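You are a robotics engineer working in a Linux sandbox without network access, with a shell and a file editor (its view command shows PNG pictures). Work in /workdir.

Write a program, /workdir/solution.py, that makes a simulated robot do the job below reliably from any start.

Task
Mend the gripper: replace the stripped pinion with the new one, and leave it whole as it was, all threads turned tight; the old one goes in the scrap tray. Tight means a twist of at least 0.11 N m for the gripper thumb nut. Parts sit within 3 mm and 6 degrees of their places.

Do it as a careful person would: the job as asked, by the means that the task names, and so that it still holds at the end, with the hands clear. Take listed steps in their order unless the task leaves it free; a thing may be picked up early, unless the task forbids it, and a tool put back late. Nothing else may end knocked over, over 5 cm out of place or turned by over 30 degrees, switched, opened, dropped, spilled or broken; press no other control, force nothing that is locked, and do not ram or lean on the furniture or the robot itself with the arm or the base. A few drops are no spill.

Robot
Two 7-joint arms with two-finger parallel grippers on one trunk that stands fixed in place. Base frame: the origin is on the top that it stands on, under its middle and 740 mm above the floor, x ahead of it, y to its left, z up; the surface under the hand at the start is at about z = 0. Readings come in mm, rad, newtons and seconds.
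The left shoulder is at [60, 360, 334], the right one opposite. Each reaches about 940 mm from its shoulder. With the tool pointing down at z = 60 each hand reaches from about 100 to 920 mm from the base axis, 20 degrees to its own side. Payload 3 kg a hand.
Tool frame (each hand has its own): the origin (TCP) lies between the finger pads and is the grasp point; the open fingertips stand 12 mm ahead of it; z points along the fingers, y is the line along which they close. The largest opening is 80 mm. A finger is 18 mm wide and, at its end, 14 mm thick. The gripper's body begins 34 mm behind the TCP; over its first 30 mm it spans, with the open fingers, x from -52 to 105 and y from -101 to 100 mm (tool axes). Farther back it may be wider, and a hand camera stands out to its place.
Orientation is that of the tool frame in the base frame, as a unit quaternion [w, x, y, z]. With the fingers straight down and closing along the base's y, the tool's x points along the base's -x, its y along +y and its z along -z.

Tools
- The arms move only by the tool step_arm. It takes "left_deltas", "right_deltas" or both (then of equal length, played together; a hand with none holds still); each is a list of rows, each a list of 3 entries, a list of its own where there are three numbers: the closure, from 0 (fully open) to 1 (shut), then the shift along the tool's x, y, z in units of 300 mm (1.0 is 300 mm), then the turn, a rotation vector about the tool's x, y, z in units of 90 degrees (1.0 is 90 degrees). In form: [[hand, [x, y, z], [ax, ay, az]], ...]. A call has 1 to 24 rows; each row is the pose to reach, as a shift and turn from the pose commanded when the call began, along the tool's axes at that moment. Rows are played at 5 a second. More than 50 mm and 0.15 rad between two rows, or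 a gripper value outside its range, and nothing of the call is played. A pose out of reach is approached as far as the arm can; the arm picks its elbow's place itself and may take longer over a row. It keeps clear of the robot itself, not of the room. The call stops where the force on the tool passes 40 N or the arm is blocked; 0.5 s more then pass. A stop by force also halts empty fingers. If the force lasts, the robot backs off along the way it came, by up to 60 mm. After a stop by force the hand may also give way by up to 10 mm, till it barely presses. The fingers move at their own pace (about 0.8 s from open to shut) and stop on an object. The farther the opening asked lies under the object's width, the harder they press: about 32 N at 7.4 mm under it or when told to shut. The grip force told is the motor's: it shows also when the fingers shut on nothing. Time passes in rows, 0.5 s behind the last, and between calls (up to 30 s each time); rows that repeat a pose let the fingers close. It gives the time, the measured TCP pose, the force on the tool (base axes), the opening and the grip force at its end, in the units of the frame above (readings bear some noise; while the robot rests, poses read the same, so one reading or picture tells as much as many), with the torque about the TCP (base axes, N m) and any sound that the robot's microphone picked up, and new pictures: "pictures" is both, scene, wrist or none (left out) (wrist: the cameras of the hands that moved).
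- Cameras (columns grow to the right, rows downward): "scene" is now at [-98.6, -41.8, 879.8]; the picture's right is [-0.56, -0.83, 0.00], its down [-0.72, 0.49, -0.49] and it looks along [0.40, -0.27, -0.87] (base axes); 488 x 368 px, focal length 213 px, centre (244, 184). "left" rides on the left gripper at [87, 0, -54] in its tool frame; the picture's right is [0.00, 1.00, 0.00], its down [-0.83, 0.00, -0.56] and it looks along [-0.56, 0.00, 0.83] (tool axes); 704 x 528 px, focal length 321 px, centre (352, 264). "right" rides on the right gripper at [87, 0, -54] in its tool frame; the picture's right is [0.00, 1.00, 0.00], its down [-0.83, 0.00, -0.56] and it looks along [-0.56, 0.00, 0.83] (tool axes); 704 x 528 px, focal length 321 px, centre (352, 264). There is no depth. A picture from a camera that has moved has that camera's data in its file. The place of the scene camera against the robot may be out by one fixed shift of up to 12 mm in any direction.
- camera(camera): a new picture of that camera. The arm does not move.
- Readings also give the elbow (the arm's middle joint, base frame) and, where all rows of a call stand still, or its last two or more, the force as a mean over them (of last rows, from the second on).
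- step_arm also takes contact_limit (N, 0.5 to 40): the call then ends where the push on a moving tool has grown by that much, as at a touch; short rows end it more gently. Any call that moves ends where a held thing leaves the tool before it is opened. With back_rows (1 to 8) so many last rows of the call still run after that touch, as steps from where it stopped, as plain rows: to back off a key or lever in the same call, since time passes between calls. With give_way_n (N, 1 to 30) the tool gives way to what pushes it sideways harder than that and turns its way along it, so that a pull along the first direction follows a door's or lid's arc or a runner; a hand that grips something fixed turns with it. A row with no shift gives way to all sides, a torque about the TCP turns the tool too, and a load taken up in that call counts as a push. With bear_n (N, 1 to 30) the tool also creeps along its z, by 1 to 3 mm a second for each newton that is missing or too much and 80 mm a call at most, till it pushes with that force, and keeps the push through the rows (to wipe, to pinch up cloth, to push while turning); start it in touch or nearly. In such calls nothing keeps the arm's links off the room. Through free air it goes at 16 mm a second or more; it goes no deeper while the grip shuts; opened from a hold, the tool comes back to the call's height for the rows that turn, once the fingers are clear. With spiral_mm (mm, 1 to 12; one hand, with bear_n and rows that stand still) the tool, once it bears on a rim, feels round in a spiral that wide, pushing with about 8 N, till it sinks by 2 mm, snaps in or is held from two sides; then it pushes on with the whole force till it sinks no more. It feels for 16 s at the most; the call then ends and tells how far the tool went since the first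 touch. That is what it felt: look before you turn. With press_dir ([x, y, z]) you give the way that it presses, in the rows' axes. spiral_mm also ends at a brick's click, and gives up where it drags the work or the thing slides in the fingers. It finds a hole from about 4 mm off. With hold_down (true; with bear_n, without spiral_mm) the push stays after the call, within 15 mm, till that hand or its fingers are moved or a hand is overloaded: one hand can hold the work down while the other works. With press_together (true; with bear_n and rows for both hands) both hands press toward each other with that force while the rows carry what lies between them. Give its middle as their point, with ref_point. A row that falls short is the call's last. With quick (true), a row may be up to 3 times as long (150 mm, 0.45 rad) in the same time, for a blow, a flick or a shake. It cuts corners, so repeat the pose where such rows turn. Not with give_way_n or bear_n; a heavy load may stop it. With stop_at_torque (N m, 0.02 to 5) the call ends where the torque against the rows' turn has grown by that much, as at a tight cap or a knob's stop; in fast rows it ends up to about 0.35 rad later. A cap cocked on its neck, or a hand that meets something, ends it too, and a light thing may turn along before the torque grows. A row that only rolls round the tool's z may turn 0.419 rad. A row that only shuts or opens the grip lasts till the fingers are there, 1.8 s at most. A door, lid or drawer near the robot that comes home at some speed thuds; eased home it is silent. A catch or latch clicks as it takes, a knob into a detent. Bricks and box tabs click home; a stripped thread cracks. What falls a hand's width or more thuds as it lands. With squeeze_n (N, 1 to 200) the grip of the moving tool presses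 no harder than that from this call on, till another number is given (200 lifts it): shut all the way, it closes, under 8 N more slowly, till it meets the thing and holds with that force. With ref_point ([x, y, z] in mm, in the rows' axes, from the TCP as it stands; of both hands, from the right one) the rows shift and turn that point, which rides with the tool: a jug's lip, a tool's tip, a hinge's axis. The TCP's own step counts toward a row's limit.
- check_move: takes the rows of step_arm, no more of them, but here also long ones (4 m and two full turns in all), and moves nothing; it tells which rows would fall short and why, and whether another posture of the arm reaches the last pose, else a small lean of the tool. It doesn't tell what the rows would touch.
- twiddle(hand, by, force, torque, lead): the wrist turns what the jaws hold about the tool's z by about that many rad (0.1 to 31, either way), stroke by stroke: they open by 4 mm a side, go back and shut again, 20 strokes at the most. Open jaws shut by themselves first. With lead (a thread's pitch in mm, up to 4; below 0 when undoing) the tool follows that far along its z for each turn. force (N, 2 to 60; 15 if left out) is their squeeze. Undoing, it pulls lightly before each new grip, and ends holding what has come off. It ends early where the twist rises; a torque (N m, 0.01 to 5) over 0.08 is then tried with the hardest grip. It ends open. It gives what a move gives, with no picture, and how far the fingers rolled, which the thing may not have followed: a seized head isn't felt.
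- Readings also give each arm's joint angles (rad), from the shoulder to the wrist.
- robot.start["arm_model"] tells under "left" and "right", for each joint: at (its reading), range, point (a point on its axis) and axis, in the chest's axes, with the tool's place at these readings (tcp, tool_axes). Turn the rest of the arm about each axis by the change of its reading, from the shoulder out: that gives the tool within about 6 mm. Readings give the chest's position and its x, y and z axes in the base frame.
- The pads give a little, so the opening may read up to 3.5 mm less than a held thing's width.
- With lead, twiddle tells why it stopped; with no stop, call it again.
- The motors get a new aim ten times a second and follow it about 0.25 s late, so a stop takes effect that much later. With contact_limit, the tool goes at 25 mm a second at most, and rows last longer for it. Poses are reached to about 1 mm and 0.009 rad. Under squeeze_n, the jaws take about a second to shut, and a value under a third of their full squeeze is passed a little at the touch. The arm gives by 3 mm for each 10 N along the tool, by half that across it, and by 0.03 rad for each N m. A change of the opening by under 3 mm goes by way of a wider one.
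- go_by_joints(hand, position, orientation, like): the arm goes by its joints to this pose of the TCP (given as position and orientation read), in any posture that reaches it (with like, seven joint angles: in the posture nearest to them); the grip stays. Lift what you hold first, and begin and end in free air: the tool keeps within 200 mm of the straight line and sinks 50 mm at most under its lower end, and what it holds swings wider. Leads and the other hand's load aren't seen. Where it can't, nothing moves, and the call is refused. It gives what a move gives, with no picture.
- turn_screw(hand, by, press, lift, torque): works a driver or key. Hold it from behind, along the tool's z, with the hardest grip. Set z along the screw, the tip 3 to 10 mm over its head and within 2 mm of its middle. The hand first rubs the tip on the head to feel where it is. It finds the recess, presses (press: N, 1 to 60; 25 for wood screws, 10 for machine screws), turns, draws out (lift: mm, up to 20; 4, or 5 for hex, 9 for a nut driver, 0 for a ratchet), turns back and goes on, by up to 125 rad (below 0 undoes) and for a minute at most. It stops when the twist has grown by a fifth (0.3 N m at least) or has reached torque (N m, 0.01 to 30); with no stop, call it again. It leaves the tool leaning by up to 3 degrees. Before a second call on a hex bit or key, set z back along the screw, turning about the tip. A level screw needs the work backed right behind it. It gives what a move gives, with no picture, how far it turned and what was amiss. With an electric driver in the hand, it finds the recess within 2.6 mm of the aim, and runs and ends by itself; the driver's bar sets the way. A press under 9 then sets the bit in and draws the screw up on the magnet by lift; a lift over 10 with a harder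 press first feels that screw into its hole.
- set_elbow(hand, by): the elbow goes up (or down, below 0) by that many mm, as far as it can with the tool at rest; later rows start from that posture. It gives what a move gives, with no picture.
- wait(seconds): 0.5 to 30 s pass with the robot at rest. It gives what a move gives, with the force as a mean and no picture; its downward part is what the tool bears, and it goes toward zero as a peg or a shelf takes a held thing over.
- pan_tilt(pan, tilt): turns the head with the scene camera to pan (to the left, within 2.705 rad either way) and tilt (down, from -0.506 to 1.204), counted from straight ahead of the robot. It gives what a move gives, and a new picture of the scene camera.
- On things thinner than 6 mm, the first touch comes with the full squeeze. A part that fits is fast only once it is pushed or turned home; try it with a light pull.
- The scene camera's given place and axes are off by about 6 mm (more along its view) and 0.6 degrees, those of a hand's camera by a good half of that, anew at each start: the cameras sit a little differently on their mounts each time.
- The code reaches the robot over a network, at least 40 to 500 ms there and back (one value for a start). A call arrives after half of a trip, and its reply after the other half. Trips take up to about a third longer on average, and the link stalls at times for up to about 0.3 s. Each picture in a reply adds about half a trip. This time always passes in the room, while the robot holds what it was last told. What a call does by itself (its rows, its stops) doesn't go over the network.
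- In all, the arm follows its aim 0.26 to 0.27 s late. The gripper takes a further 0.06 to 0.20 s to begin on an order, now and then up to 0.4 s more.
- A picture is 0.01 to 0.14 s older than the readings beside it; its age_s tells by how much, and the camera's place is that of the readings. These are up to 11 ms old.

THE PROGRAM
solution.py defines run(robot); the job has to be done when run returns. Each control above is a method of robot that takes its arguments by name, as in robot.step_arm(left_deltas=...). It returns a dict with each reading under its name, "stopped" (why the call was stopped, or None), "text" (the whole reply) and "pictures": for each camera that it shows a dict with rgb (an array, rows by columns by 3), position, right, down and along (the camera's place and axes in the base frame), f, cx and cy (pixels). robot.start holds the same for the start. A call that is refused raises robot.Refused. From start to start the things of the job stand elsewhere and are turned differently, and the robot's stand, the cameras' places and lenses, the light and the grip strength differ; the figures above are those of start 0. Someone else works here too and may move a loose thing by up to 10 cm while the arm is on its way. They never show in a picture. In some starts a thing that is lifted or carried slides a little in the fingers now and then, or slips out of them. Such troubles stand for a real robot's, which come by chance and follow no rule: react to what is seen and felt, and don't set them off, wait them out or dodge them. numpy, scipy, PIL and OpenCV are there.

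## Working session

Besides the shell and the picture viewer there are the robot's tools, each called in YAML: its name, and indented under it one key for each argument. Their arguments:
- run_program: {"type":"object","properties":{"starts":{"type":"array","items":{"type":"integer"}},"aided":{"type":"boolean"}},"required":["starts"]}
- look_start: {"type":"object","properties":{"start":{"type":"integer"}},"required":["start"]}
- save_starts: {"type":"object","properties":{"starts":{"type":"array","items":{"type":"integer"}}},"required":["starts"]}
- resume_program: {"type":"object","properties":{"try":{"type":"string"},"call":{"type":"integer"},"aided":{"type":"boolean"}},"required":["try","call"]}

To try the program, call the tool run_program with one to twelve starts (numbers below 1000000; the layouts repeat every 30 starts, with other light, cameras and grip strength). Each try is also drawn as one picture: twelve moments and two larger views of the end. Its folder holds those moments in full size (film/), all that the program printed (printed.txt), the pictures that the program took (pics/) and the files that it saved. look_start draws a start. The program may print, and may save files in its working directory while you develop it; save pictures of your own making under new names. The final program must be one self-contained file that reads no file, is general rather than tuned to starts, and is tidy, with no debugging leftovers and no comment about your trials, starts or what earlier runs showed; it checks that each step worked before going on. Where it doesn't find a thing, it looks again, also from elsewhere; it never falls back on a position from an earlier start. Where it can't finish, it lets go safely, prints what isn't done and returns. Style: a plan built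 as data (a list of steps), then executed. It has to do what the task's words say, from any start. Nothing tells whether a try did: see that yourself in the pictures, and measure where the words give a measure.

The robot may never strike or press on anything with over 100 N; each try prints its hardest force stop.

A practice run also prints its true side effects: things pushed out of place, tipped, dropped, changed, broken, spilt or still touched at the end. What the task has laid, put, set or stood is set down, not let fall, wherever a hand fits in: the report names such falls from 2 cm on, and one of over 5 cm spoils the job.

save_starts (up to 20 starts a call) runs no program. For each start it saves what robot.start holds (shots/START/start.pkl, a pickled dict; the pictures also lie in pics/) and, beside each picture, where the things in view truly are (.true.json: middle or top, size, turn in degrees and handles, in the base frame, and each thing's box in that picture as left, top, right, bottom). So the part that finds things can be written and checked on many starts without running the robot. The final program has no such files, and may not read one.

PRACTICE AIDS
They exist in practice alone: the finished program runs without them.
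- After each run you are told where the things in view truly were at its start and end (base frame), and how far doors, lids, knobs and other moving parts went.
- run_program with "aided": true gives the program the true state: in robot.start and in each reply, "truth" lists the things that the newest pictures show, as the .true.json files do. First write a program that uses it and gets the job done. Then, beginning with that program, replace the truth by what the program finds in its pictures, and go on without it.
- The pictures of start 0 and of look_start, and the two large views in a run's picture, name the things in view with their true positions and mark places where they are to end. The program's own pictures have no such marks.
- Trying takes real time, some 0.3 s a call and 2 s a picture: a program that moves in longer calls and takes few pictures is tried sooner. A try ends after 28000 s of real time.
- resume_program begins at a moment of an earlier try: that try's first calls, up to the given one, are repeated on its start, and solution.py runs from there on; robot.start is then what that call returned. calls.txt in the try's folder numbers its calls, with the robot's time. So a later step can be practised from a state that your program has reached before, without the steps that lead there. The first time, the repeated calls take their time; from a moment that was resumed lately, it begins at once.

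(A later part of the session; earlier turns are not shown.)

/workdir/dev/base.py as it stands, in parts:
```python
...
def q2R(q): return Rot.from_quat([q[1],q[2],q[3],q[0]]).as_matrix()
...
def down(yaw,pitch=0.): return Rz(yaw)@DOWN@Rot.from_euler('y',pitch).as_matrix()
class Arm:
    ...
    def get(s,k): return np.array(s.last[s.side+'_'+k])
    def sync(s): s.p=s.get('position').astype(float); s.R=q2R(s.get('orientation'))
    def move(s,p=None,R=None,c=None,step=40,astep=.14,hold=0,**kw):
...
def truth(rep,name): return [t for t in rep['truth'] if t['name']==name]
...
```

View /tmp/a.png

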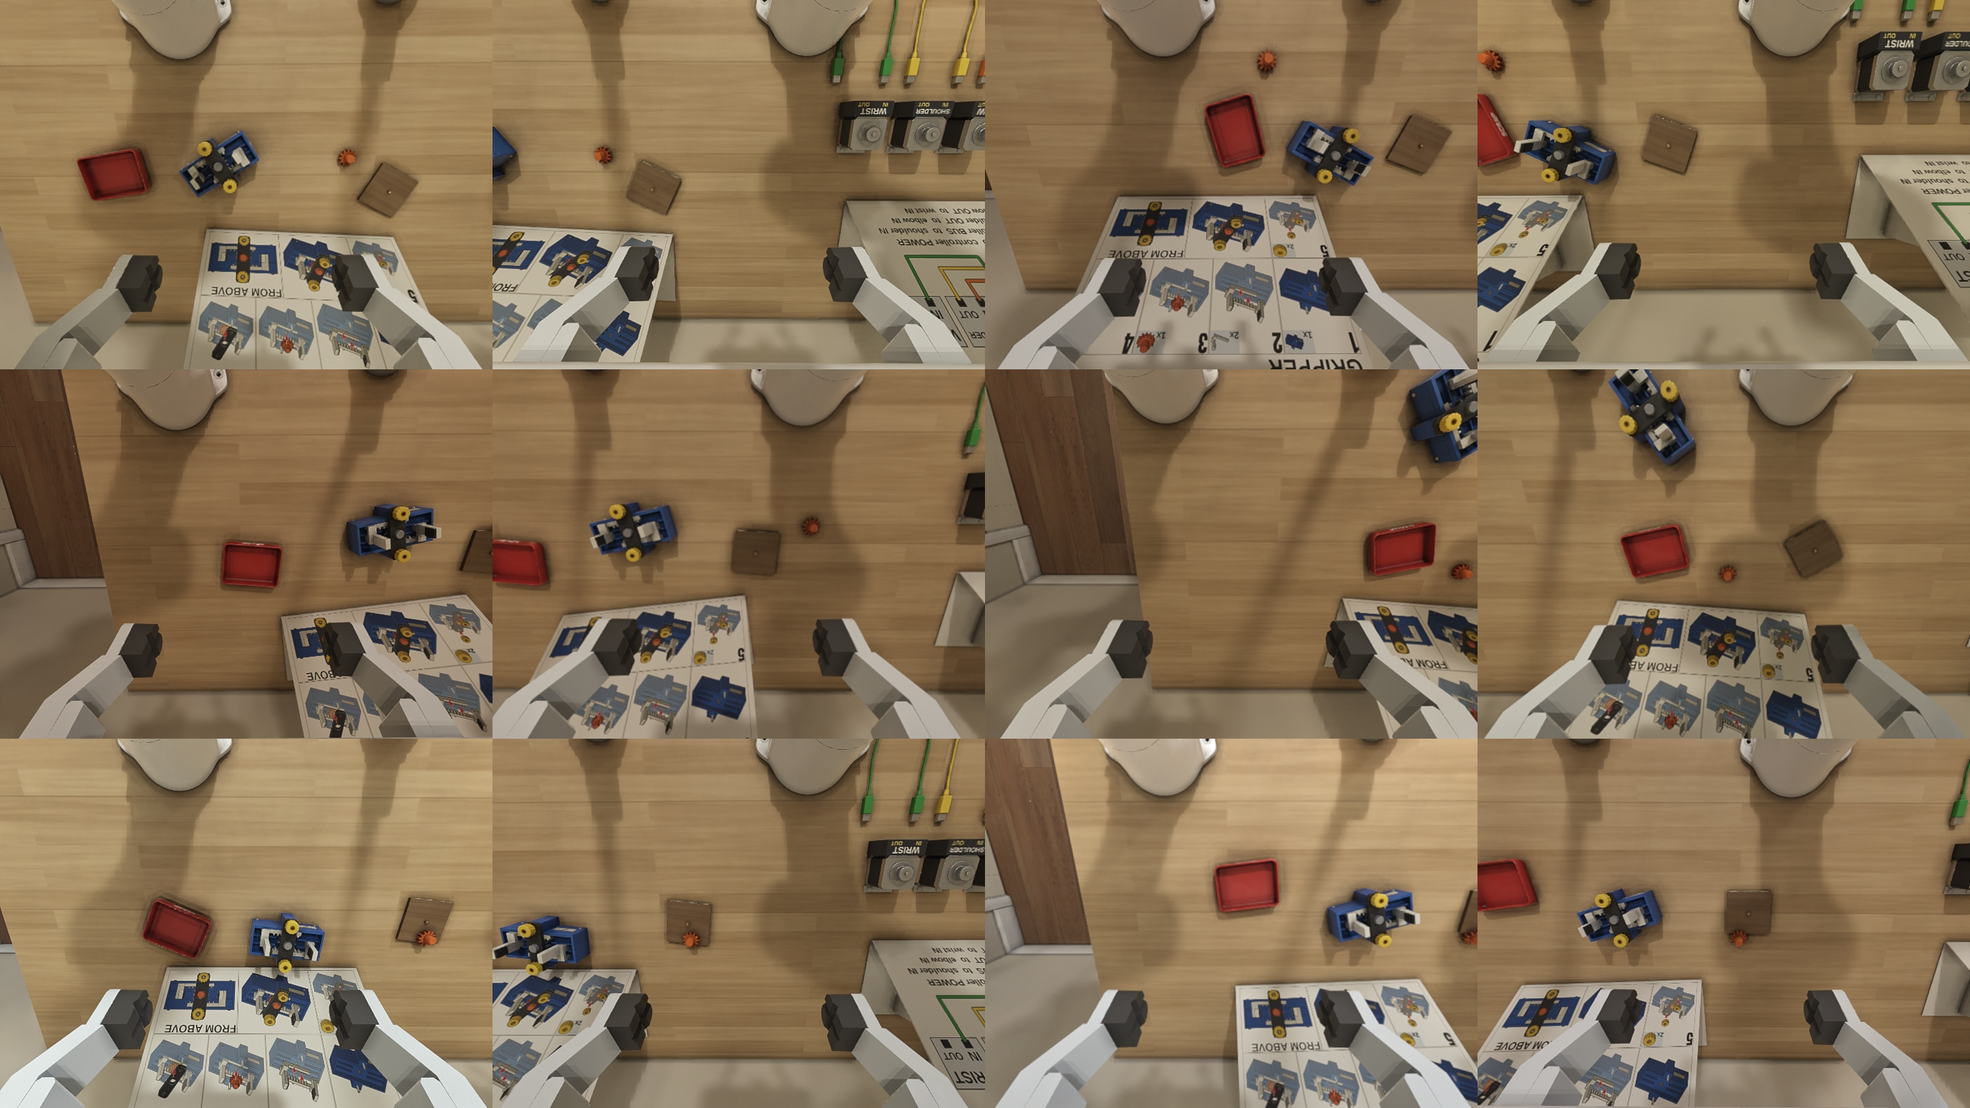

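```bash
cd /workdir; cat > dev/data.py <<'E'
import pickle,numpy as np,glob
def load(d): return pickle.load(open(f'/workdir/runs/{d}/log.pkl','rb'))
def pic(r): return list(r['pictures'].values())[0]
def proj(p,X):
    d=np.asarray(X,float)-p['position']; z=d@p['along']
    return np.stack([p['cx']+p['f']*(d@p['right'])/z,p['cy']+p['f']*(d@p['down'])/z],-1)
def T(r,n): return [t for t in r['truth'] if t['name']==n]
S=(0,31,62,3,34,5,13,14,16,25)
E
python3 - <<'E'
import sys; sys.path.insert(0,'dev')
from data import *
np.set_printoptions(precision=2,suppress=True,linewidth=200)
for s in S:
    L=load(f'007_start{s}')
    for tag,r in (L[0],L[1],L[6]):
        p=pic(r); im=p['rgb'].astype(float)+1
        med=np.median(im[:300].reshape(-1,3),0)
        def ch(c): return np.array([np.log(c[0]/c[1]),np.log(c[1]/c[2]),np.log(c[1])])
        o=[]
        for n,off in (('gripper thumb nut',[8,0,8]),('pinion',[0,0,12]),('scrap tray',[0,0,-8]),('pinion board',[15,15,1]),('stripped pinion',[0,0,13])):
            for t in T(r,n)[:1]:
                u,v=proj(p,np.array(t['centre'])+off).round().astype(int)
                if 2<u<700 and 2<v<350: o.append(n[-5:]+str(ch(np.median(im[v-1:v+2,u-1:u+2].reshape(-1,3),0))-ch(med)))
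        print(s,tag,med,ch(med)[:2],*o, p['f'])
E
```

```text
0 sl [152. 127.  88.] [0.18 0.37] inion[ 0.42  0.24 -0.37] board[ 0.08  0.04 -0.46] 321.3
0 sr [161. 133.  91.] [0.19 0.38] b nut[ 0.04  0.63 -0.07] inion[ 0.47  0.39 -0.38] board[ 0.07  0.04 -0.42] inion[-0.13 -0.23 -0.33] 321.3
0 cal [141. 115.  80.] [0.2  0.36] b nut[0.02 0.76 0.04] inion[-0.17 -0.25 -0.02] 321.3
31 sl [140. 115.  78.] [0.2  0.39] b nut[ 0.03  0.5  -0.72] inion[ 0.47  0.29 -0.19]  tray[ 1.04 -0.18 -0.98] board[ 0.07  0.03 -0.38] inion[-0.14 -0.27 -0.02] 321.3
31 sr [137. 110.  77.] [0.22 0.36] b nut[0.   0.66 0.12] inion[ 0.43  0.23 -0.22]  tray[ 0.92 -0.21 -0.94] board[ 0.07  0.03 -0.42] inion[-0.15 -0.27 -0.06] 321.3
31 cal [139. 112.  76.] [0.22 0.39] b nut[-0.01  0.37 -0.22]  tray[ 1.03 -0.14 -1.  ] inion[-0.17 -0.26 -0.05] 321.3
62 sl [143. 111.  79.] [0.25 0.34] b nut[ 0.01  0.21 -1.45] inion[ 0.46  0.25 -0.41]  tray[ 0.98 -0.19 -0.93] board[ 0.05  0.03 -0.37] inion[-0.14 -0.23 -0.49] 321.3
62 sr [136. 110.  78.] [0.21 0.34] b nut[-0.01  0.55  0.24] inion[ 0.49  0.37 -0.29]  tray[ 0.71 -0.23 -0.69] board[ 0.07  0.05 -0.44] inion[-0.16 -0.27  0.02] 321.3
62 cal [141. 108.  78.] [0.27 0.33] b nut[-0.04  0.55  0.22] inion[-0.17 -0.26  0.04] 321.3
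3 sl [139. 109.  74.] [0.24 0.39] b nut[-0.01  0.42 -0.39] inion[ 0.45  0.12 -0.6 ]  tray[ 1.05 -0.17 -1.11] board[ 0.06  0.02 -0.65] inion[-0.16 -0.28 -0.44] 321.3
3 sr [129.  99.  66.] [0.26 0.41] b nut[-0.08  0.3   0.26]  tray[ 1.02 -0.18 -1.04] inion[-0.23 -0.59 -1.19] 321.3
3 cal [136. 104.  70.] [0.27 0.4 ] b nut[ 0.07  0.73 -0.19] inion[-0.16 -0.27 -0.04] 321.3
34 sl [124.  96.  66.] [0.26 0.37] inion[ 0.53  0.32 -0.58] board[ 0.06  0.05 -0.42] 321.3
34 sr [167. 132.  92.] [0.24 0.36] b nut[0.02 0.48 0.02] inion[ 0.52  0.32 -0.54]  tray[ 0.76 -0.16 -1.1 ] board[ 0.08 -0.   -0.46] inion[-0.15 -0.27 -0.06] 321.3
34 cal [116.  89.  63.] [0.26 0.35] b nut[-0.01  0.77  0.32] inion[-0.18 -0.25 -0.02] 321.3
5 sl [182. 139.  92.] [0.27 0.41] b nut[-0.02  0.65  0.22] inion[ 0.48  0.35 -0.37]  tray[ 0.98 -0.19 -1.02] board[ 0.07  0.07 -0.67] inion[-0.15 -0.27 -0.06] 321.3
5 sr [166. 132.  91.] [0.23 0.37] b nut[-0.03  0.5   0.24] inion[ 0.49  0.37 -0.31]  tray[ 0.85 -0.21 -0.81] inion[-0.15 -0.25 -0.02] 321.3
5 cal [156. 121.  84.] [0.25 0.36] b nut[-0.03  0.77  0.25] inion[-0.17 -0.24  0.  ] 321.3
13 sl [142. 114.  78.] [0.22 0.38] b nut[-0.02  0.54  0.26] inion[ 0.53  0.36 -0.56]  tray[ 0.96 -0.2  -1.  ] board[ 0.07  0.05 -0.69] inion[-0.17 -0.28 -0.01] 321.3
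13 sr [126. 101.  69.] [0.22 0.38] inion[ 0.62  0.39 -0.66]  tray[ 1.01 -0.18 -0.95] inion[-0.13 -0.16 -0.7 ] 321.3
13 cal [117.  90.  63.] [0.26 0.36] b nut[-0.01  0.61  0.15] inion[-0.19 -0.24  0.21] 321.3
14 sl [145. 119.  84.] [0.2  0.35] b nut[-0.03  0.04  0.13] inion[ 0.48  0.38 -0.31] board[ 0.16  0.07 -0.75] inion[-0.14 -0.26 -0.55] 321.3
14 sr [172. 146. 106.] [0.16 0.32] b nut[-0.03  0.57  0.09] inion[ 0.48  0.4  -0.37]  tray[ 0.82 -0.15 -1.18] board[ 0.1   0.05 -0.67] inion[-0.15 -0.23 -0.11] 321.3
14 cal [154. 126.  90.] [0.2  0.34] b nut[-0.01  0.72  0.19]  tray[ 0.87 -0.21 -1.12] inion[-0.15 -0.25 -0.03] 321.3
16 sl [149. 120.  87.] [0.22 0.32] b nut[-0.03  0.66  0.22] inion[ 0.54  0.37 -0.6 ]  tray[ 0.97 -0.17 -1.03] board[ 0.06  0.09 -0.66] inion[-0.16 -0.26 -0.08] 321.3
16 sr [169. 141. 104.] [0.18 0.3 ] b nut[-0.02  0.55  0.23]  tray[ 0.8  -0.18 -0.82] inion[-0.16 -0.26 -0.08] 321.3
16 cal [178. 149. 110.] [0.18 0.3 ] b nut[-0.01  0.72  0.15] inion[-0.15 -0.26 -0.12] 321.3
25 sl [126.  98.  63.] [0.25 0.44] b nut[0.01 0.62 0.19] inion[ 0.52  0.34 -0.34] board[ 0.07  0.02 -0.51] inion[-0.16 -0.3  -0.05] 321.3
25 sr [154. 120.  79.] [0.25 0.42] b nut[ 0.06  0.29 -0.82] inion[ 0.28  0.1  -0.14]  tray[ 0.93 -0.23 -0.96] board[ 0.09  0.02 -0.5 ] inion[-0.16 -0.29  0.03] 321.3
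25 cal [134. 104.  69.] [0.25 0.41] b nut[0.01 0.75 0.21] inion[-0.16 -0.26 -0.03] 321.3
```

```bash
cd /workdir; python3 - <<'E'
import sys; sys.path.insert(0,'dev')
from data import *
from PIL import Image
ims=[]
for s in (0,3,14,16):
    L=load(f'007_start{s}')
    ims.append(np.hstack([pic(L[k][1])['rgb'][90:420,170:534] for k in (3,5,6,7)]))
Image.fromarray(np.vstack(ims)).save('/tmp/a.png')
E
```

```text
(no output)
```

View /tmp/a.png

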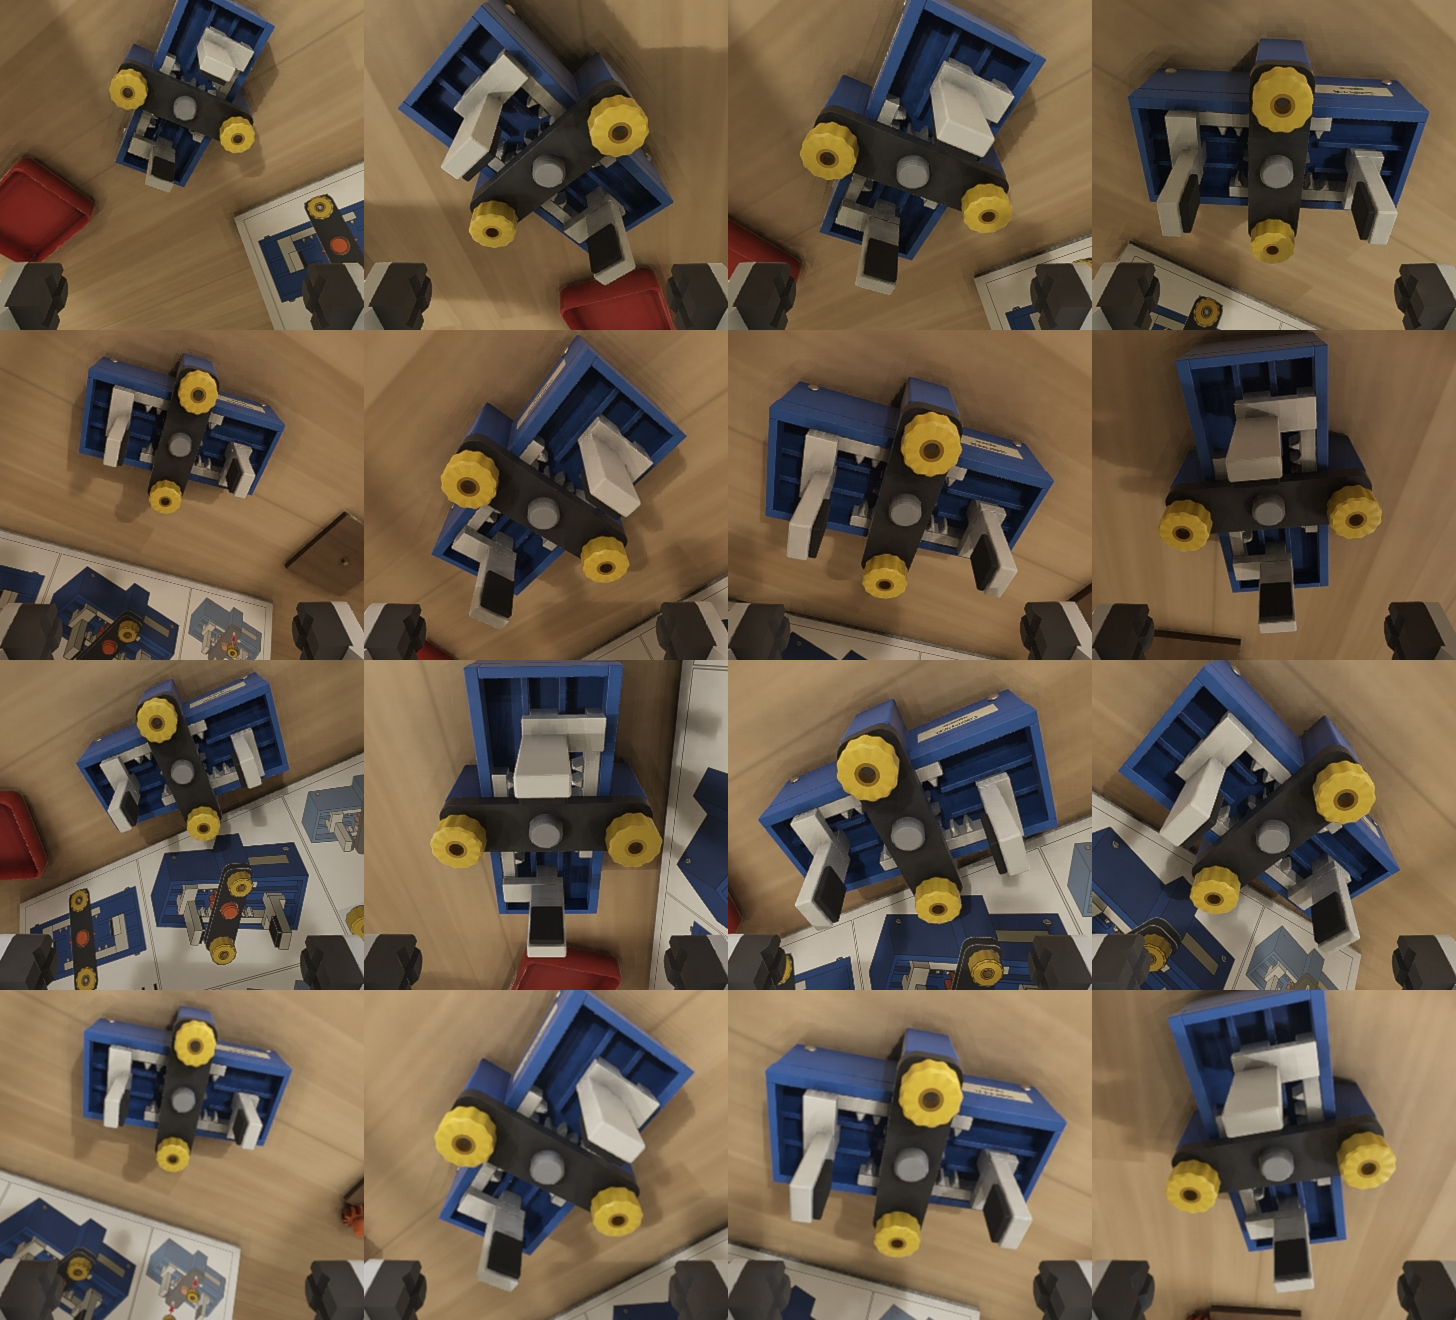

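```bash
cd /workdir; cat > dev/vis0.py <<'E'
import numpy as np, cv2
from scipy.spatial.transform import Rotation as Rot
from scipy.optimize import least_squares
from scipy.ndimage import map_coordinates, gaussian_filter1d
class View:
    def __init__(s,pic,fix=np.zeros(6)):
        s.rgb=pic['rgb'].astype(np.float32); s.f=pic['f']; s.c=np.array([pic['cx'],pic['cy']])-.5
        s.R0=np.stack([pic['right'],pic['down'],pic['along']],1); s.p0=np.array(pic['position'],float)
        u,_,vt=np.linalg.svd(s.R0); s.R0=u@vt
        s.set(fix)
    def set(s,fix):
        s.p=s.p0+s.R0@fix[:3]; s.R=s.R0@Rot.from_rotvec(fix[3:]).as_matrix(); return s
    def project(s,X):
        d=(np.asarray(X,float)-s.p)@s.R
        return s.c+s.f*d[...,:2]/d[...,2:]
    def plane(s,uv,z):
        uv=np.asarray(uv,float); d=np.concatenate([(uv-s.c)/s.f,np.ones(uv.shape[:-1]+(1,))],-1)@s.R.T
        return s.p+d*((z-s.p[2])/d[...,2:])
    def rect(s,c,yaw,z,half,res=.2,img=None):
        hx,hy=half
        a,b=np.meshgrid(np.arange(-hx,hx+1e-6,res),-np.arange(-hy,hy+1e-6,res))
        X=np.stack([c[0]+a*np.cos(yaw)-b*np.sin(yaw),c[1]+a*np.sin(yaw)+b*np.cos(yaw),0*a+z],-1)
        uv=s.project(X).astype(np.float32)
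        return cv2.remap(s.rgb if img is None else img,uv[...,0],uv[...,1],cv2.INTER_CUBIC)
def samp(img,uv): return map_coordinates(img,[uv[...,1],uv[...,0]],order=1,mode='nearest')
def nut_top(v,guess,z=71):
    im=v.rgb; y=cv2.GaussianBlur(im[...,1]-im[...,2]+.0,(0,0),.6); g=cv2.GaussianBlur(im[...,1],(0,0),.6)
    a=np.linspace(0,2*np.pi,36,endpoint=False); e=np.stack([np.cos(a),np.sin(a),0*a],1)
    o=np.arange(-8,8.1,.5); C=np.stack(np.meshgrid(o,o,[0.]),-1).reshape(-1,1,3)+[guess[0],guess[1],z]
    sc=samp(y,v.project(C+8.5*e)).mean(1)-samp(y,v.project(C+1.8*e)).mean(1)
    c=C[np.argmax(sc),0]
    for it in range(3):
        r=np.arange(4,8,.1); prof=samp(g,v.project(c+r[None,:,None]*e[:,None]))
        d=gaussian_filter1d(prof,3,axis=1,order=1); k=d[:,5:-5].argmax(1)+5
        rr=r[k]
        f=least_squares(lambda q:q[0]+e[:,:2]@q[1:]-rr,[5.7,0,0],loss='soft_l1',f_scale=.15)
        c=c+[f.x[1],f.x[2],0]
    return c,f.x[0],np.std(f.fun)
E
cat > dev/cal0.py <<'E'
import sys; sys.path.insert(0,'dev')
from data import *; from vis0 import *
np.set_printoptions(precision=2,suppress=True,linewidth=200)
out={}
for s in S:
    L=load(f'007_start{s}'); cal=[r for t,r in L if t=='cal']
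    h=T(cal[0],'gripper housing')[0]; c=np.array(h['centre'][:2]); yaw=np.radians(h['yaw'])
    def nuts(q,z=71,d=40): return np.array([[q[0]-k*d*np.sin(q[2]),q[1]+k*d*np.cos(q[2]),z] for k in(-1,1)])
    V=[View(pic(r)) for r in cal]; q=np.array([*c,yaw,0,0,0,0,0,0])
    for it in range(2):
        obs=[];rad=[]
        for v in V:
            v.set(q[3:]); m=[nut_top(v,n) for n in nuts(q)]
            obs.append(v.project([x[0] for x in m])); rad+=[x[1] for x in m]
        def res(q): return np.concatenate([(v.set(q[3:]).project(nuts(q))-o).ravel() for v,o in zip(V,obs)]+[q[3:6]/3*.1,q[6:]/.006*.1])
        f=least_squares(res,q,loss='soft_l1',f_scale=.3,x_scale=[1,1,.01,1,1,1,.01,.01,.01]); q=f.x
    cov=np.linalg.inv(f.jac.T@f.jac)*.15**2
    print(s,'dpos',q[:2]-c,round(np.degrees(q[2]-yaw),2),'t',q[3:6],'r',np.degrees(q[6:]),'rms',round(np.std(f.fun[:-6]),3),'max',round(abs(f.fun[:-6]).max(),2),'rad',np.round(np.mean(rad),2),'sd',np.sqrt(np.diag(cov))[[0,1,3,4,5]])
    out[s]=q
pickle.dump(out,open('dev/cal007.pkl','wb'))
E
python3 dev/cal0.py
```

```text
0 dpos [ 0.34 -0.13] -0.24 t [-0.88  1.01 -4.13] r [-0.16 -0.14 -0.13] rms 0.167 max 0.39 rad 4.79 sd [0.03 0.04 0.79 0.13 0.11]
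31 dpos [-0.5  -0.11] -1.0 t [-0.5   3.9  -1.21] r [ 0.11 -0.03  0.36] rms 0.21 max 0.5 rad 4.78 sd [0.04 0.04 0.78 0.16 0.11]
62 dpos [-0.38 -0.17] -0.69 t [ 2.73  0.56 -4.42] r [-0.2   0.2   0.13] rms 0.148 max 0.41 rad 4.76 sd [0.03 0.04 0.8  0.15 0.11]
3 dpos [-0.52 -0.66] -0.06 t [ 1.58 -2.19 -6.71] r [0.09 0.2  0.06] rms 0.117 max 0.26 rad 4.79 sd [0.03 0.04 0.78 0.13 0.11]
34 dpos [ 0.22 -0.7 ] 0.23 t [2.21 1.23 2.54] r [ 0.08  0.01 -0.05] rms 0.324 max 0.89 rad 4.8 sd [0.39 0.06 0.75 0.17 0.15]
5 dpos [-0.44 -0.49] 0.08 t [1.68 0.96 0.4 ] r [0.09 0.01 0.14] rms 0.187 max 0.46 rad 4.8 sd [0.03 0.04 0.76 0.12 0.1 ]
13 dpos [0.61 1.03] -0.47 t [-3.16  0.76  1.46] r [-0.3  -0.31  0.22] rms 1.386 max 4.29 rad 4.87 sd [0.07 0.06 0.81 0.17 0.13]
14 dpos [-0.27  0.32] -0.02 t [ 1.58 -2.   -0.42] r [-0.39 -0.32 -0.15] rms 0.193 max 0.41 rad 4.81 sd [0.04 0.04 0.78 0.12 0.11]
16 dpos [-0.6  -0.87] 0.33 t [-0.72 -0.35 -0.7 ] r [-0.31  0.01 -0.06] rms 0.158 max 0.42 rad 4.7 sd [0.03 0.03 0.77 0.14 0.1 ]
25 dpos [-0.28  0.02] -0.33 t [ 0.54 -1.7   1.88] r [ 0.04 -0.06 -0.18] rms 0.168 max 0.44 rad 4.76 sd [0.03 0.03 0.72 0.13 0.09]
```

```bash
cd /workdir; cat > dev/dims.py <<'E'
import sys; sys.path.insert(0,'dev')
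from data import *; from vis0 import *
np.set_printoptions(precision=2,suppress=True,linewidth=200)
Q=pickle.load(open('dev/cal007.pkl','rb'))
# generic 3D line fit: line along axis 'ax', unknown other two coords
def linefit(ax,rng,g,name,nrm):
    rows=[]
    for it in range(3):
        obs=[]
        for s in (0,62,3,5,14,16,25):
            L=load(f'007_start{s}'); q=Q[s]; Rw=Rot.from_euler('z',q[2]).as_matrix(); o=np.array([q[0],q[1],0])
            for t,r in L:
                if t!='cal': continue
                v=View(pic(r),q[3:])
                for sg in (1,-1):
                    def P(g,v=v,sg=sg,Rw=Rw,o=o):
                        t=np.linspace(*rng,8); X=np.zeros((8,3)); X[:,ax]=t; X[:,1-ax]=g[0]; X[:,2]=g[1]
                        X[:,:2]*=sg
                        return v.project(X@Rw.T+o)
                    uv=P(g); d=uv[-1]-uv[0]; n=np.array([-d[1],d[0]])/np.linalg.norm(d)
                    k=np.arange(-3,3.01,.25); pr=np.stack([samp(v.rgb[...,c],uv[:,None]+k[None,:,None]*n) for c in range(3)],-1).mean(0)
                    gr=np.linalg.norm(gaussian_filter1d(pr,2,axis=0,order=1),axis=1); j=gr.argmax()
                    if 1<j<len(k)-2 and gr[j]>2.: obs.append((P,n,(uv.mean(0)+n*k[j])@n))
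        f=least_squares(lambda g:[P(g).mean(0)@n-m for P,n,m in obs],g,loss='cauchy',f_scale=.3); g=f.x
    print(name,g,len(obs),np.median(abs(f.fun)).round(2))
linefit(1,(-28,-15),[70,44],'end rim outer',0)
linefit(1,(15,28),[70,44],'end rim outer',0)
linefit(1,(-24,-14),[66,44],'end rim inner',0)
linefit(0,(52,64),[31,44],'side rim outer',0)
linefit(0,(-64,-52),[31,44],'side rim outer',0)
linefit(0,(52,64),[26,44],'side rim inner',0)
linefit(1,(-25,25),[70,0],'end foot',0)
linefit(0,(20,60),[31,0],'side foot',0)
linefit(1,(-20,20),[14,55],'bridge',0)
linefit(0,(-8,8),[50,0],'lug foot',0)
linefit(1,(-7,7),[45,94],'jaw outer top',0)
linefit(1,(-7,7),[37,94],'jaw inner top',0)
linefit(0,(38,44),[9,94],'jaw side top',0)
linefit(0,(38,44),[-9,94],'jaw side top',0)
from PIL import Image
L=load('007_start16'); q=Q[16]
ims=[View(pic(L[k][1]),q[3:]).rect(q[:2],q[2],44,(80,60),.2) for k in (3,5,6,7)]
im=np.vstack([np.hstack(ims[:2]),np.hstack(ims[2:])]).clip(0,255).astype(np.uint8)
Image.fromarray(im).save('/tmp/a.png')
E
python3 dev/dims.py
```

```text
end rim outer [69.96 46.6 ] 79 0.23
end rim outer [69.93 46.67] 80 0.24
end rim inner [66.06 46.94] 79 0.22
side rim outer [30.67 47.22] 81 0.25
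side rim outer [30.66 47.2 ] 78 0.26
side rim inner [25.43 46.98] 78 0.24
end foot [69.65  2.37] 50 0.79
side foot [30.74  0.83] 56 1.32
bridge [13.82 54.68] 70 0.25
lug foot [50.16  3.17] 41 0.26
jaw outer top [45.92 94.16] 82 0.24
jaw inner top [38.02 94.17] 84 0.32
jaw side top [ 9.02 93.83] 83 0.27
jaw side top [-8.65 94.31] 79 0.51
```

```bash
cd /workdir; cat > dev/exp1.py <<'E'
def rim_points():
    P=[];D=[]
    for s in (1,-1):
        for x,ym in ((70,28),(66,23)):
            for y in np.linspace(-ym,ym,12): P.append([s*x,y,46.9]); D.append([0,1,0])
        for y,xm in ((30.7,67),(25.4,63)):
            for x in np.r_[np.linspace(-xm,-18,10),np.linspace(18,xm,10)]: P.append([x,s*y,46.9]); D.append([1,0,0])
    return np.array(P,float),np.array(D,float)
def place(q,P): return P@Rot.from_euler('z',q[2]).as_matrix().T+[q[0],q[1],0]
def fit_housing(v,q):
    P,D=rim_points(); q=np.array(q,float)
    for reach in (5,3,2):
        uv=v.project(place(q,P)); d=v.project(place(q,P+D))-uv; n=np.stack([-d[:,1],d[:,0]],1); n/=np.linalg.norm(n,axis=1)[:,None]
        k=np.arange(-reach-1,reach+1.01,.25); U=uv[:,None]+k[None,:,None]*n[:,None]
        pr=np.stack([samp(v.rgb[...,c],U) for c in range(3)],-1)
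        g=np.linalg.norm(gaussian_filter1d(pr,3,axis=1,order=1),axis=2)[:,4:-4]; j=g.argmax(1)
        ok=(j>0)&(j<g.shape[1]-1)&(g.max(1)>1)&(uv>3).all(1)&(uv<[700,524]).all(1)&((pr[...,2]>pr[...,0]*1.3).any(1))
        m=((uv+k[4:-4][j][:,None]*n)*n).sum(1)
        f=least_squares(lambda q:((v.project(place(q,P))*n).sum(1)-m)[ok],q,loss='cauchy',f_scale=.4,x_scale=[1,1,.02]); q=f.x
    return q,int((abs(f.fun)<.7).sum())
def settle(A,p,R,log=None):
    for i in range(6):
        e=np.array(p)-A.get('position'); w=Rot.from_matrix(R@q2R(A.get('orientation')).T)
        if log is not None: log.append(np.round(np.r_[e,w.as_rotvec()*1000],1).tolist())
        if np.linalg.norm(e)<.25 and w.magnitude()<.004: break
        A.move(A.p+e,w.as_matrix()@A.R)
def run(robot):
    out=open('out.txt','w')
    def P(*a): print(*a,file=out,flush=True)
    np.set_printoptions(precision=2,suppress=True,linewidth=200)
    T=robot.start
    R=Arm(robot,'right'); L=Arm(robot,'left')
    var={-12:0,44:1,247:2,266:3}[int(T['left_position'][1])]
    for A in (R,L): A.move([A.p[0],A.p[1],380])
    h=truth(T,'gripper housing')[0]; c=np.array(h['centre']); yaw=np.radians(h['yaw'])
    A,B=(L,R) if var<2 else (R,L)
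    B.move([300,500 if B is L else -500,380],down(0))
    az=np.arctan2(c[1]-(360 if A is L else -360),c[0]-60)
    A.move([c[0],c[1],380],down(az/2))
    V=[]
    for dy,z,dx in ((0,210,-60),(-1.2,200,0),(-1.2,130,0),(0,130,0),(1.2,130,0),(1.2,200,0)):
        V.append(View(A.move([c[0]+dx,c[1],z],down(az/2+dy),hold=2,pictures='wrist')['pictures'][A.side]))
    def nuts(q,z=71,d=40): return np.array([[q[0]-k*d*np.sin(q[2]),q[1]+k*d*np.cos(q[2]),z] for k in(-1,1)])
    q=np.array([*c[:2],yaw,0,0,0,0,0,0])
    for it in range(2):
        obs=[v.project([nut_top(v.set(q[3:]),n)[0] for n in nuts(q)]) for v in V]
        def res(q): return np.concatenate([(v.set(q[3:]).project(nuts(q))-o).ravel() for v,o in zip(V,obs)]+[q[3:6]/3*.1,q[6:]/.006*.1])
        f=least_squares(res,q,loss='soft_l1',f_scale=.3,x_scale=[1,1,.01,1,1,1,.01,.01,.01]); q=f.x
    fix=q[3:]; H=q[:3]; P('var',var,'cal',q,np.std(f.fun))
    for v in V: P(fit_housing(v.set(fix),H)[0]-H)
    n=min(nuts(H),key=lambda n:n[0]); hy=H[2]+np.pi/2
    half=1.25; sq=(21,21,22.3,21)[var]; press=(0,2.5,0,0)[var]
    if var==3: half=.8
    y0=az/2
    A.move([n[0],n[1],120],down(y0-half),c=1-31/80); A.move([n[0],n[1],71])
    lg=[]; settle(A,[n[0],n[1],71],down(y0-half),lg); P(lg)
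    turned=0; k=0
    while turned<6.28*4:
        m=int(np.ceil(2*half/.41)); cs=1-sq/80; co=1-31/80; up=2*half/6.283*.7
        rows=[[cs,[0,0,0],[0,0,0]]]+([[cs,[0,0,press/300],[0,0,0]]] if press else [])+[[cs,[0,0,(press-up*(i+1)/m)/300],[0,0,-2*half*(i+1)/m/1.5708]] for i in range(m)]
        if press: rows.append([cs,[0,0,-up/300],rows[-1][2]])
        if k%3==0:
            r=robot.step_arm(**{A.side+'_deltas':rows}); P('  mid',np.array(r[A.side+'_position'])-n,r[A.side+'_wrist_force'],r[A.side+'_grip_width'],r[A.side+'_grip_force'],r['stopped'],r['time_s'])
            rows=[[co,[0,0,0],[0,0,0]]]+[[co,[0,0,0],[0,0,2*half*(i+1)/m/1.5708]] for i in range(m)]
        else:
            rows+=[rows[-1],[co]+rows[-1][1:]]+[[co,[0,0,-up/300],[0,0,-2*half*(m-i-1)/m/1.5708]] for i in range(m)]
        r=robot.step_arm(**{A.side+'_deltas':rows}); A.last=r
        turned+=2*half; k+=1
        P(k,np.array(r[A.side+'_position'])-n,r[A.side+'_joint angles'],r['stopped'],r['time_s'])
        if k%3==0:
            r=robot.camera(camera=A.side); H2,cnt=fit_housing(View(r['pictures'][A.side],fix),H); P('   housing',(H2-q[:3])*[1,1,57.3],cnt,[(t['centre'],t['yaw']) for t in r['truth'] if 'nut' in t['name']],round(np.degrees(turned)%360)); H=H2
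    A.sync(); A.c=co; A.move(A.p+[0,0,50]); r=A.move([c[0],c[1],140],down(hy),hold=2,pictures='wrist')
    v=View(r['pictures'][A.side],fix); H2,cnt=fit_housing(v,H); P('final',(H2-q[:3])*[1,1,57.3],cnt,[(t['name'],t['centre'],t['yaw']) for t in r['truth'] if 'nut' in t['name'] or 'strip' in t['name']],round(np.degrees(turned)%360))
E
cat dev/base.py dev/vis0.py dev/exp1.py > solution.py
```

```text
(no output)
```

run_program:
  starts: [14,2,16,5]
  aided: true

```text
start 14: the program ran to its end; ended at 85 s after 38 calls; force stops 0; side effects: none; picture: runs/008_start14/film.png
truly, at the start (base frame, mm): gripper housing middle [405.0, -162.0, 33.0], turned -96.0 degrees; gripper jaw middle [396.0, -174.0, 65.0], turned -96.0 degrees; gripper jaw middle [414.0, -149.0, 65.0], turned 84.0 degrees; pinion middle [405.0, 135.0, 20.0], turned -91.0 degrees; bearing bridge middle [405.0, -162.0, 51.0], turned -96.0 degrees; gripper thumb nut middle [365.0, -157.0, 63.0], turned -96.0 degrees; gripper thumb nut middle [445.0, -166.0, 63.0], turned -96.0 degrees; stripped pinion middle [405.0, -162.0, 48.0], turned -96.0 degrees; grip scrap tray top [387.0, -382.0, 4.0], turned -114.0 degrees; gripper leaflet middle [576.0, -206.0, 133.0], turned -90.0 degrees; scrap tray middle [387.0, -382.0, 12.0], turned -114.0 degrees; pinion board middle [371.0, 130.0, 7.0], turned -96.0 degrees
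truly, at the end (base frame, mm): gripper housing middle [406.0, -157.0, 33.0], turned -90.0 degrees; gripper jaw middle [398.0, -170.0, 65.0], turned -90.0 degrees; gripper jaw middle [414.0, -143.0, 65.0], turned 91.0 degrees; pinion middle [405.0, 135.0, 20.0], turned -91.0 degrees; bearing bridge middle [406.0, -157.0, 51.0], turned -90.0 degrees; gripper thumb nut middle [366.0, -157.0, 67.0], turned 39.0 degrees; gripper thumb nut middle [446.0, -157.0, 63.0], turned -90.0 degrees; stripped pinion middle [406.0, -157.0, 48.0], turned -90.0 degrees; grip scrap tray top [387.0, -382.0, 4.0], turned -114.0 degrees; gripper leaflet middle [576.0, -206.0, 133.0], turned -90.0 degrees; scrap tray middle [387.0, -382.0, 12.0], turned -114.0 degrees; pinion board middle [371.0, 130.0, 7.0], turned -96.0 degrees

start 2: the program ran to its end; ended at 97 s after 38 calls; force stops 0; side effects: none; picture: runs/008_start2/film.png
truly, at the start (base frame, mm): gripper housing middle [309.0, -117.0, 33.0], turned -106.0 degrees; gripper jaw middle [297.0, -128.0, 65.0], turned -106.0 degrees; gripper jaw middle [320.0, -107.0, 65.0], turned 74.0 degrees; pinion middle [324.0, 54.0, 12.0], turned 74.0 degrees; bearing bridge middle [309.0, -117.0, 51.0], turned -106.0 degrees; gripper thumb nut middle [270.0, -106.0, 63.0], turned -106.0 degrees; gripper thumb nut middle [347.0, -128.0, 63.0], turned -106.0 degrees; stripped pinion middle [309.0, -117.0, 48.0], turned -106.0 degrees; grip scrap tray top [146.0, -136.0, 4.0], turned -8.0 degrees; gripper leaflet middle [553.0, -140.0, 133.0], turned -92.0 degrees; pinion board middle [344.0, 151.0, 7.0], turned -100.0 degrees
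truly, at the end (base frame, mm): gripper housing middle [309.0, -117.0, 33.0], turned -105.0 degrees; gripper jaw middle [298.0, -128.0, 65.0], turned -105.0 degrees; gripper jaw middle [320.0, -106.0, 65.0], turned 75.0 degrees; pinion middle [324.0, 54.0, 12.0], turned 74.0 degrees; bearing bridge middle [309.0, -117.0, 51.0], turned -105.0 degrees; gripper thumb nut middle [270.0, -107.0, 67.0], turned 25.0 degrees; gripper thumb nut middle [347.0, -127.0, 63.0], turned -105.0 degrees; stripped pinion middle [309.0, -117.0, 48.0], turned -105.0 degrees; grip scrap tray top [146.0, -136.0, 4.0], turned -8.0 degrees; scrap tray middle [146.0, -136.0, 12.0], turned -8.0 degrees; gripper leaflet middle [553.0, -140.0, 133.0], turned -92.0 degrees; pinion board middle [344.0, 151.0, 7.0], turned -100.0 degrees

start 16: the program ran to its end; ended at 93 s after 38 calls; force stops 0; side effects: none; picture: runs/008_start16/film.png
truly, at the start (base frame, mm): gripper housing middle [350.0, 34.0, 33.0], turned -74.0 degrees; gripper jaw middle [346.0, 19.0, 65.0], turned -74.0 degrees; gripper jaw middle [354.0, 49.0, 65.0], turned 106.0 degrees; pinion middle [404.0, 271.0, 17.0], turned 130.0 degrees; bearing bridge middle [350.0, 34.0, 51.0], turned -74.0 degrees; gripper thumb nut middle [311.0, 23.0, 63.0], turned -74.0 degrees; gripper thumb nut middle [388.0, 45.0, 63.0], turned -74.0 degrees; grip scrap tray top [292.0, -209.0, 4.0], turned -83.0 degrees; pinion board middle [348.0, 290.0, 7.0], turned -90.0 degrees; gripper leaflet middle [612.0, -17.0, 133.0], turned -88.0 degrees; scrap tray middle [292.0, -209.0, 12.0], turned -83.0 degrees
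truly, at the end (base frame, mm): gripper housing middle [348.0, 39.0, 33.0], turned -65.0 degrees; gripper jaw middle [347.0, 23.0, 65.0], turned -66.0 degrees; gripper jaw middle [350.0, 54.0, 65.0], turned 115.0 degrees; pinion middle [404.0, 271.0, 17.0], turned 130.0 degrees; bearing bridge middle [348.0, 39.0, 51.0], turned -65.0 degrees; gripper thumb nut middle [312.0, 22.0, 67.0], turned 40.0 degrees; gripper thumb nut middle [385.0, 56.0, 63.0], turned -65.0 degrees; stripped pinion middle [348.0, 39.0, 48.0], turned -65.0 degrees; grip scrap tray top [292.0, -209.0, 4.0], turned -83.0 degrees; gripper leaflet middle [612.0, -17.0, 133.0], turned -88.0 degrees; scrap tray middle [292.0, -209.0, 12.0], turned -83.0 degrees; pinion board middle [348.0, 290.0, 7.0], turned -90.0 degrees

start 5: the program ran to its end; ended at 91 s after 47 calls; force stops 0; side effects: none; picture: runs/008_start5/film.png
truly, at the start (base frame, mm): gripper housing middle [281.0, 36.0, 33.0], turned -87.0 degrees; gripper jaw middle [274.0, 22.0, 65.0], turned -87.0 degrees; gripper jaw middle [288.0, 50.0, 65.0], turned 93.0 degrees; pinion middle [451.0, 9.0, 12.0], turned 89.0 degrees; bearing bridge middle [281.0, 36.0, 51.0], turned -87.0 degrees; grip scrap tray top [295.0, -174.0, 4.0], turned -60.0 degrees; gripper leaflet middle [599.0, 38.0, 133.0], turned -92.0 degrees; pinion board middle [407.0, 287.0, 7.0], turned -103.0 degrees
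truly, at the end (base frame, mm): gripper housing middle [280.0, 37.0, 33.0], turned -82.0 degrees; gripper jaw middle [274.0, 23.0, 65.0], turned -82.0 degrees; gripper jaw middle [285.0, 52.0, 65.0], turned 98.0 degrees; pinion middle [451.0, 9.0, 12.0], turned 89.0 degrees; bearing bridge middle [280.0, 37.0, 51.0], turned -82.0 degrees; gripper thumb nut middle [240.0, 32.0, 67.0], turned -84.0 degrees; gripper thumb nut middle [319.0, 43.0, 63.0], turned -82.0 degrees; stripped pinion middle [280.0, 37.0, 48.0], turned -82.0 degrees; grip scrap tray top [295.0, -174.0, 4.0], turned -60.0 degrees; scrap tray middle [295.0, -174.0, 12.0], turned -60.0 degrees; pinion board middle [407.0, 287.0, 7.0], turned -103.0 degrees; gripper leaflet middle [599.0, 38.0, 133.0], turned -92.0 degrees
```

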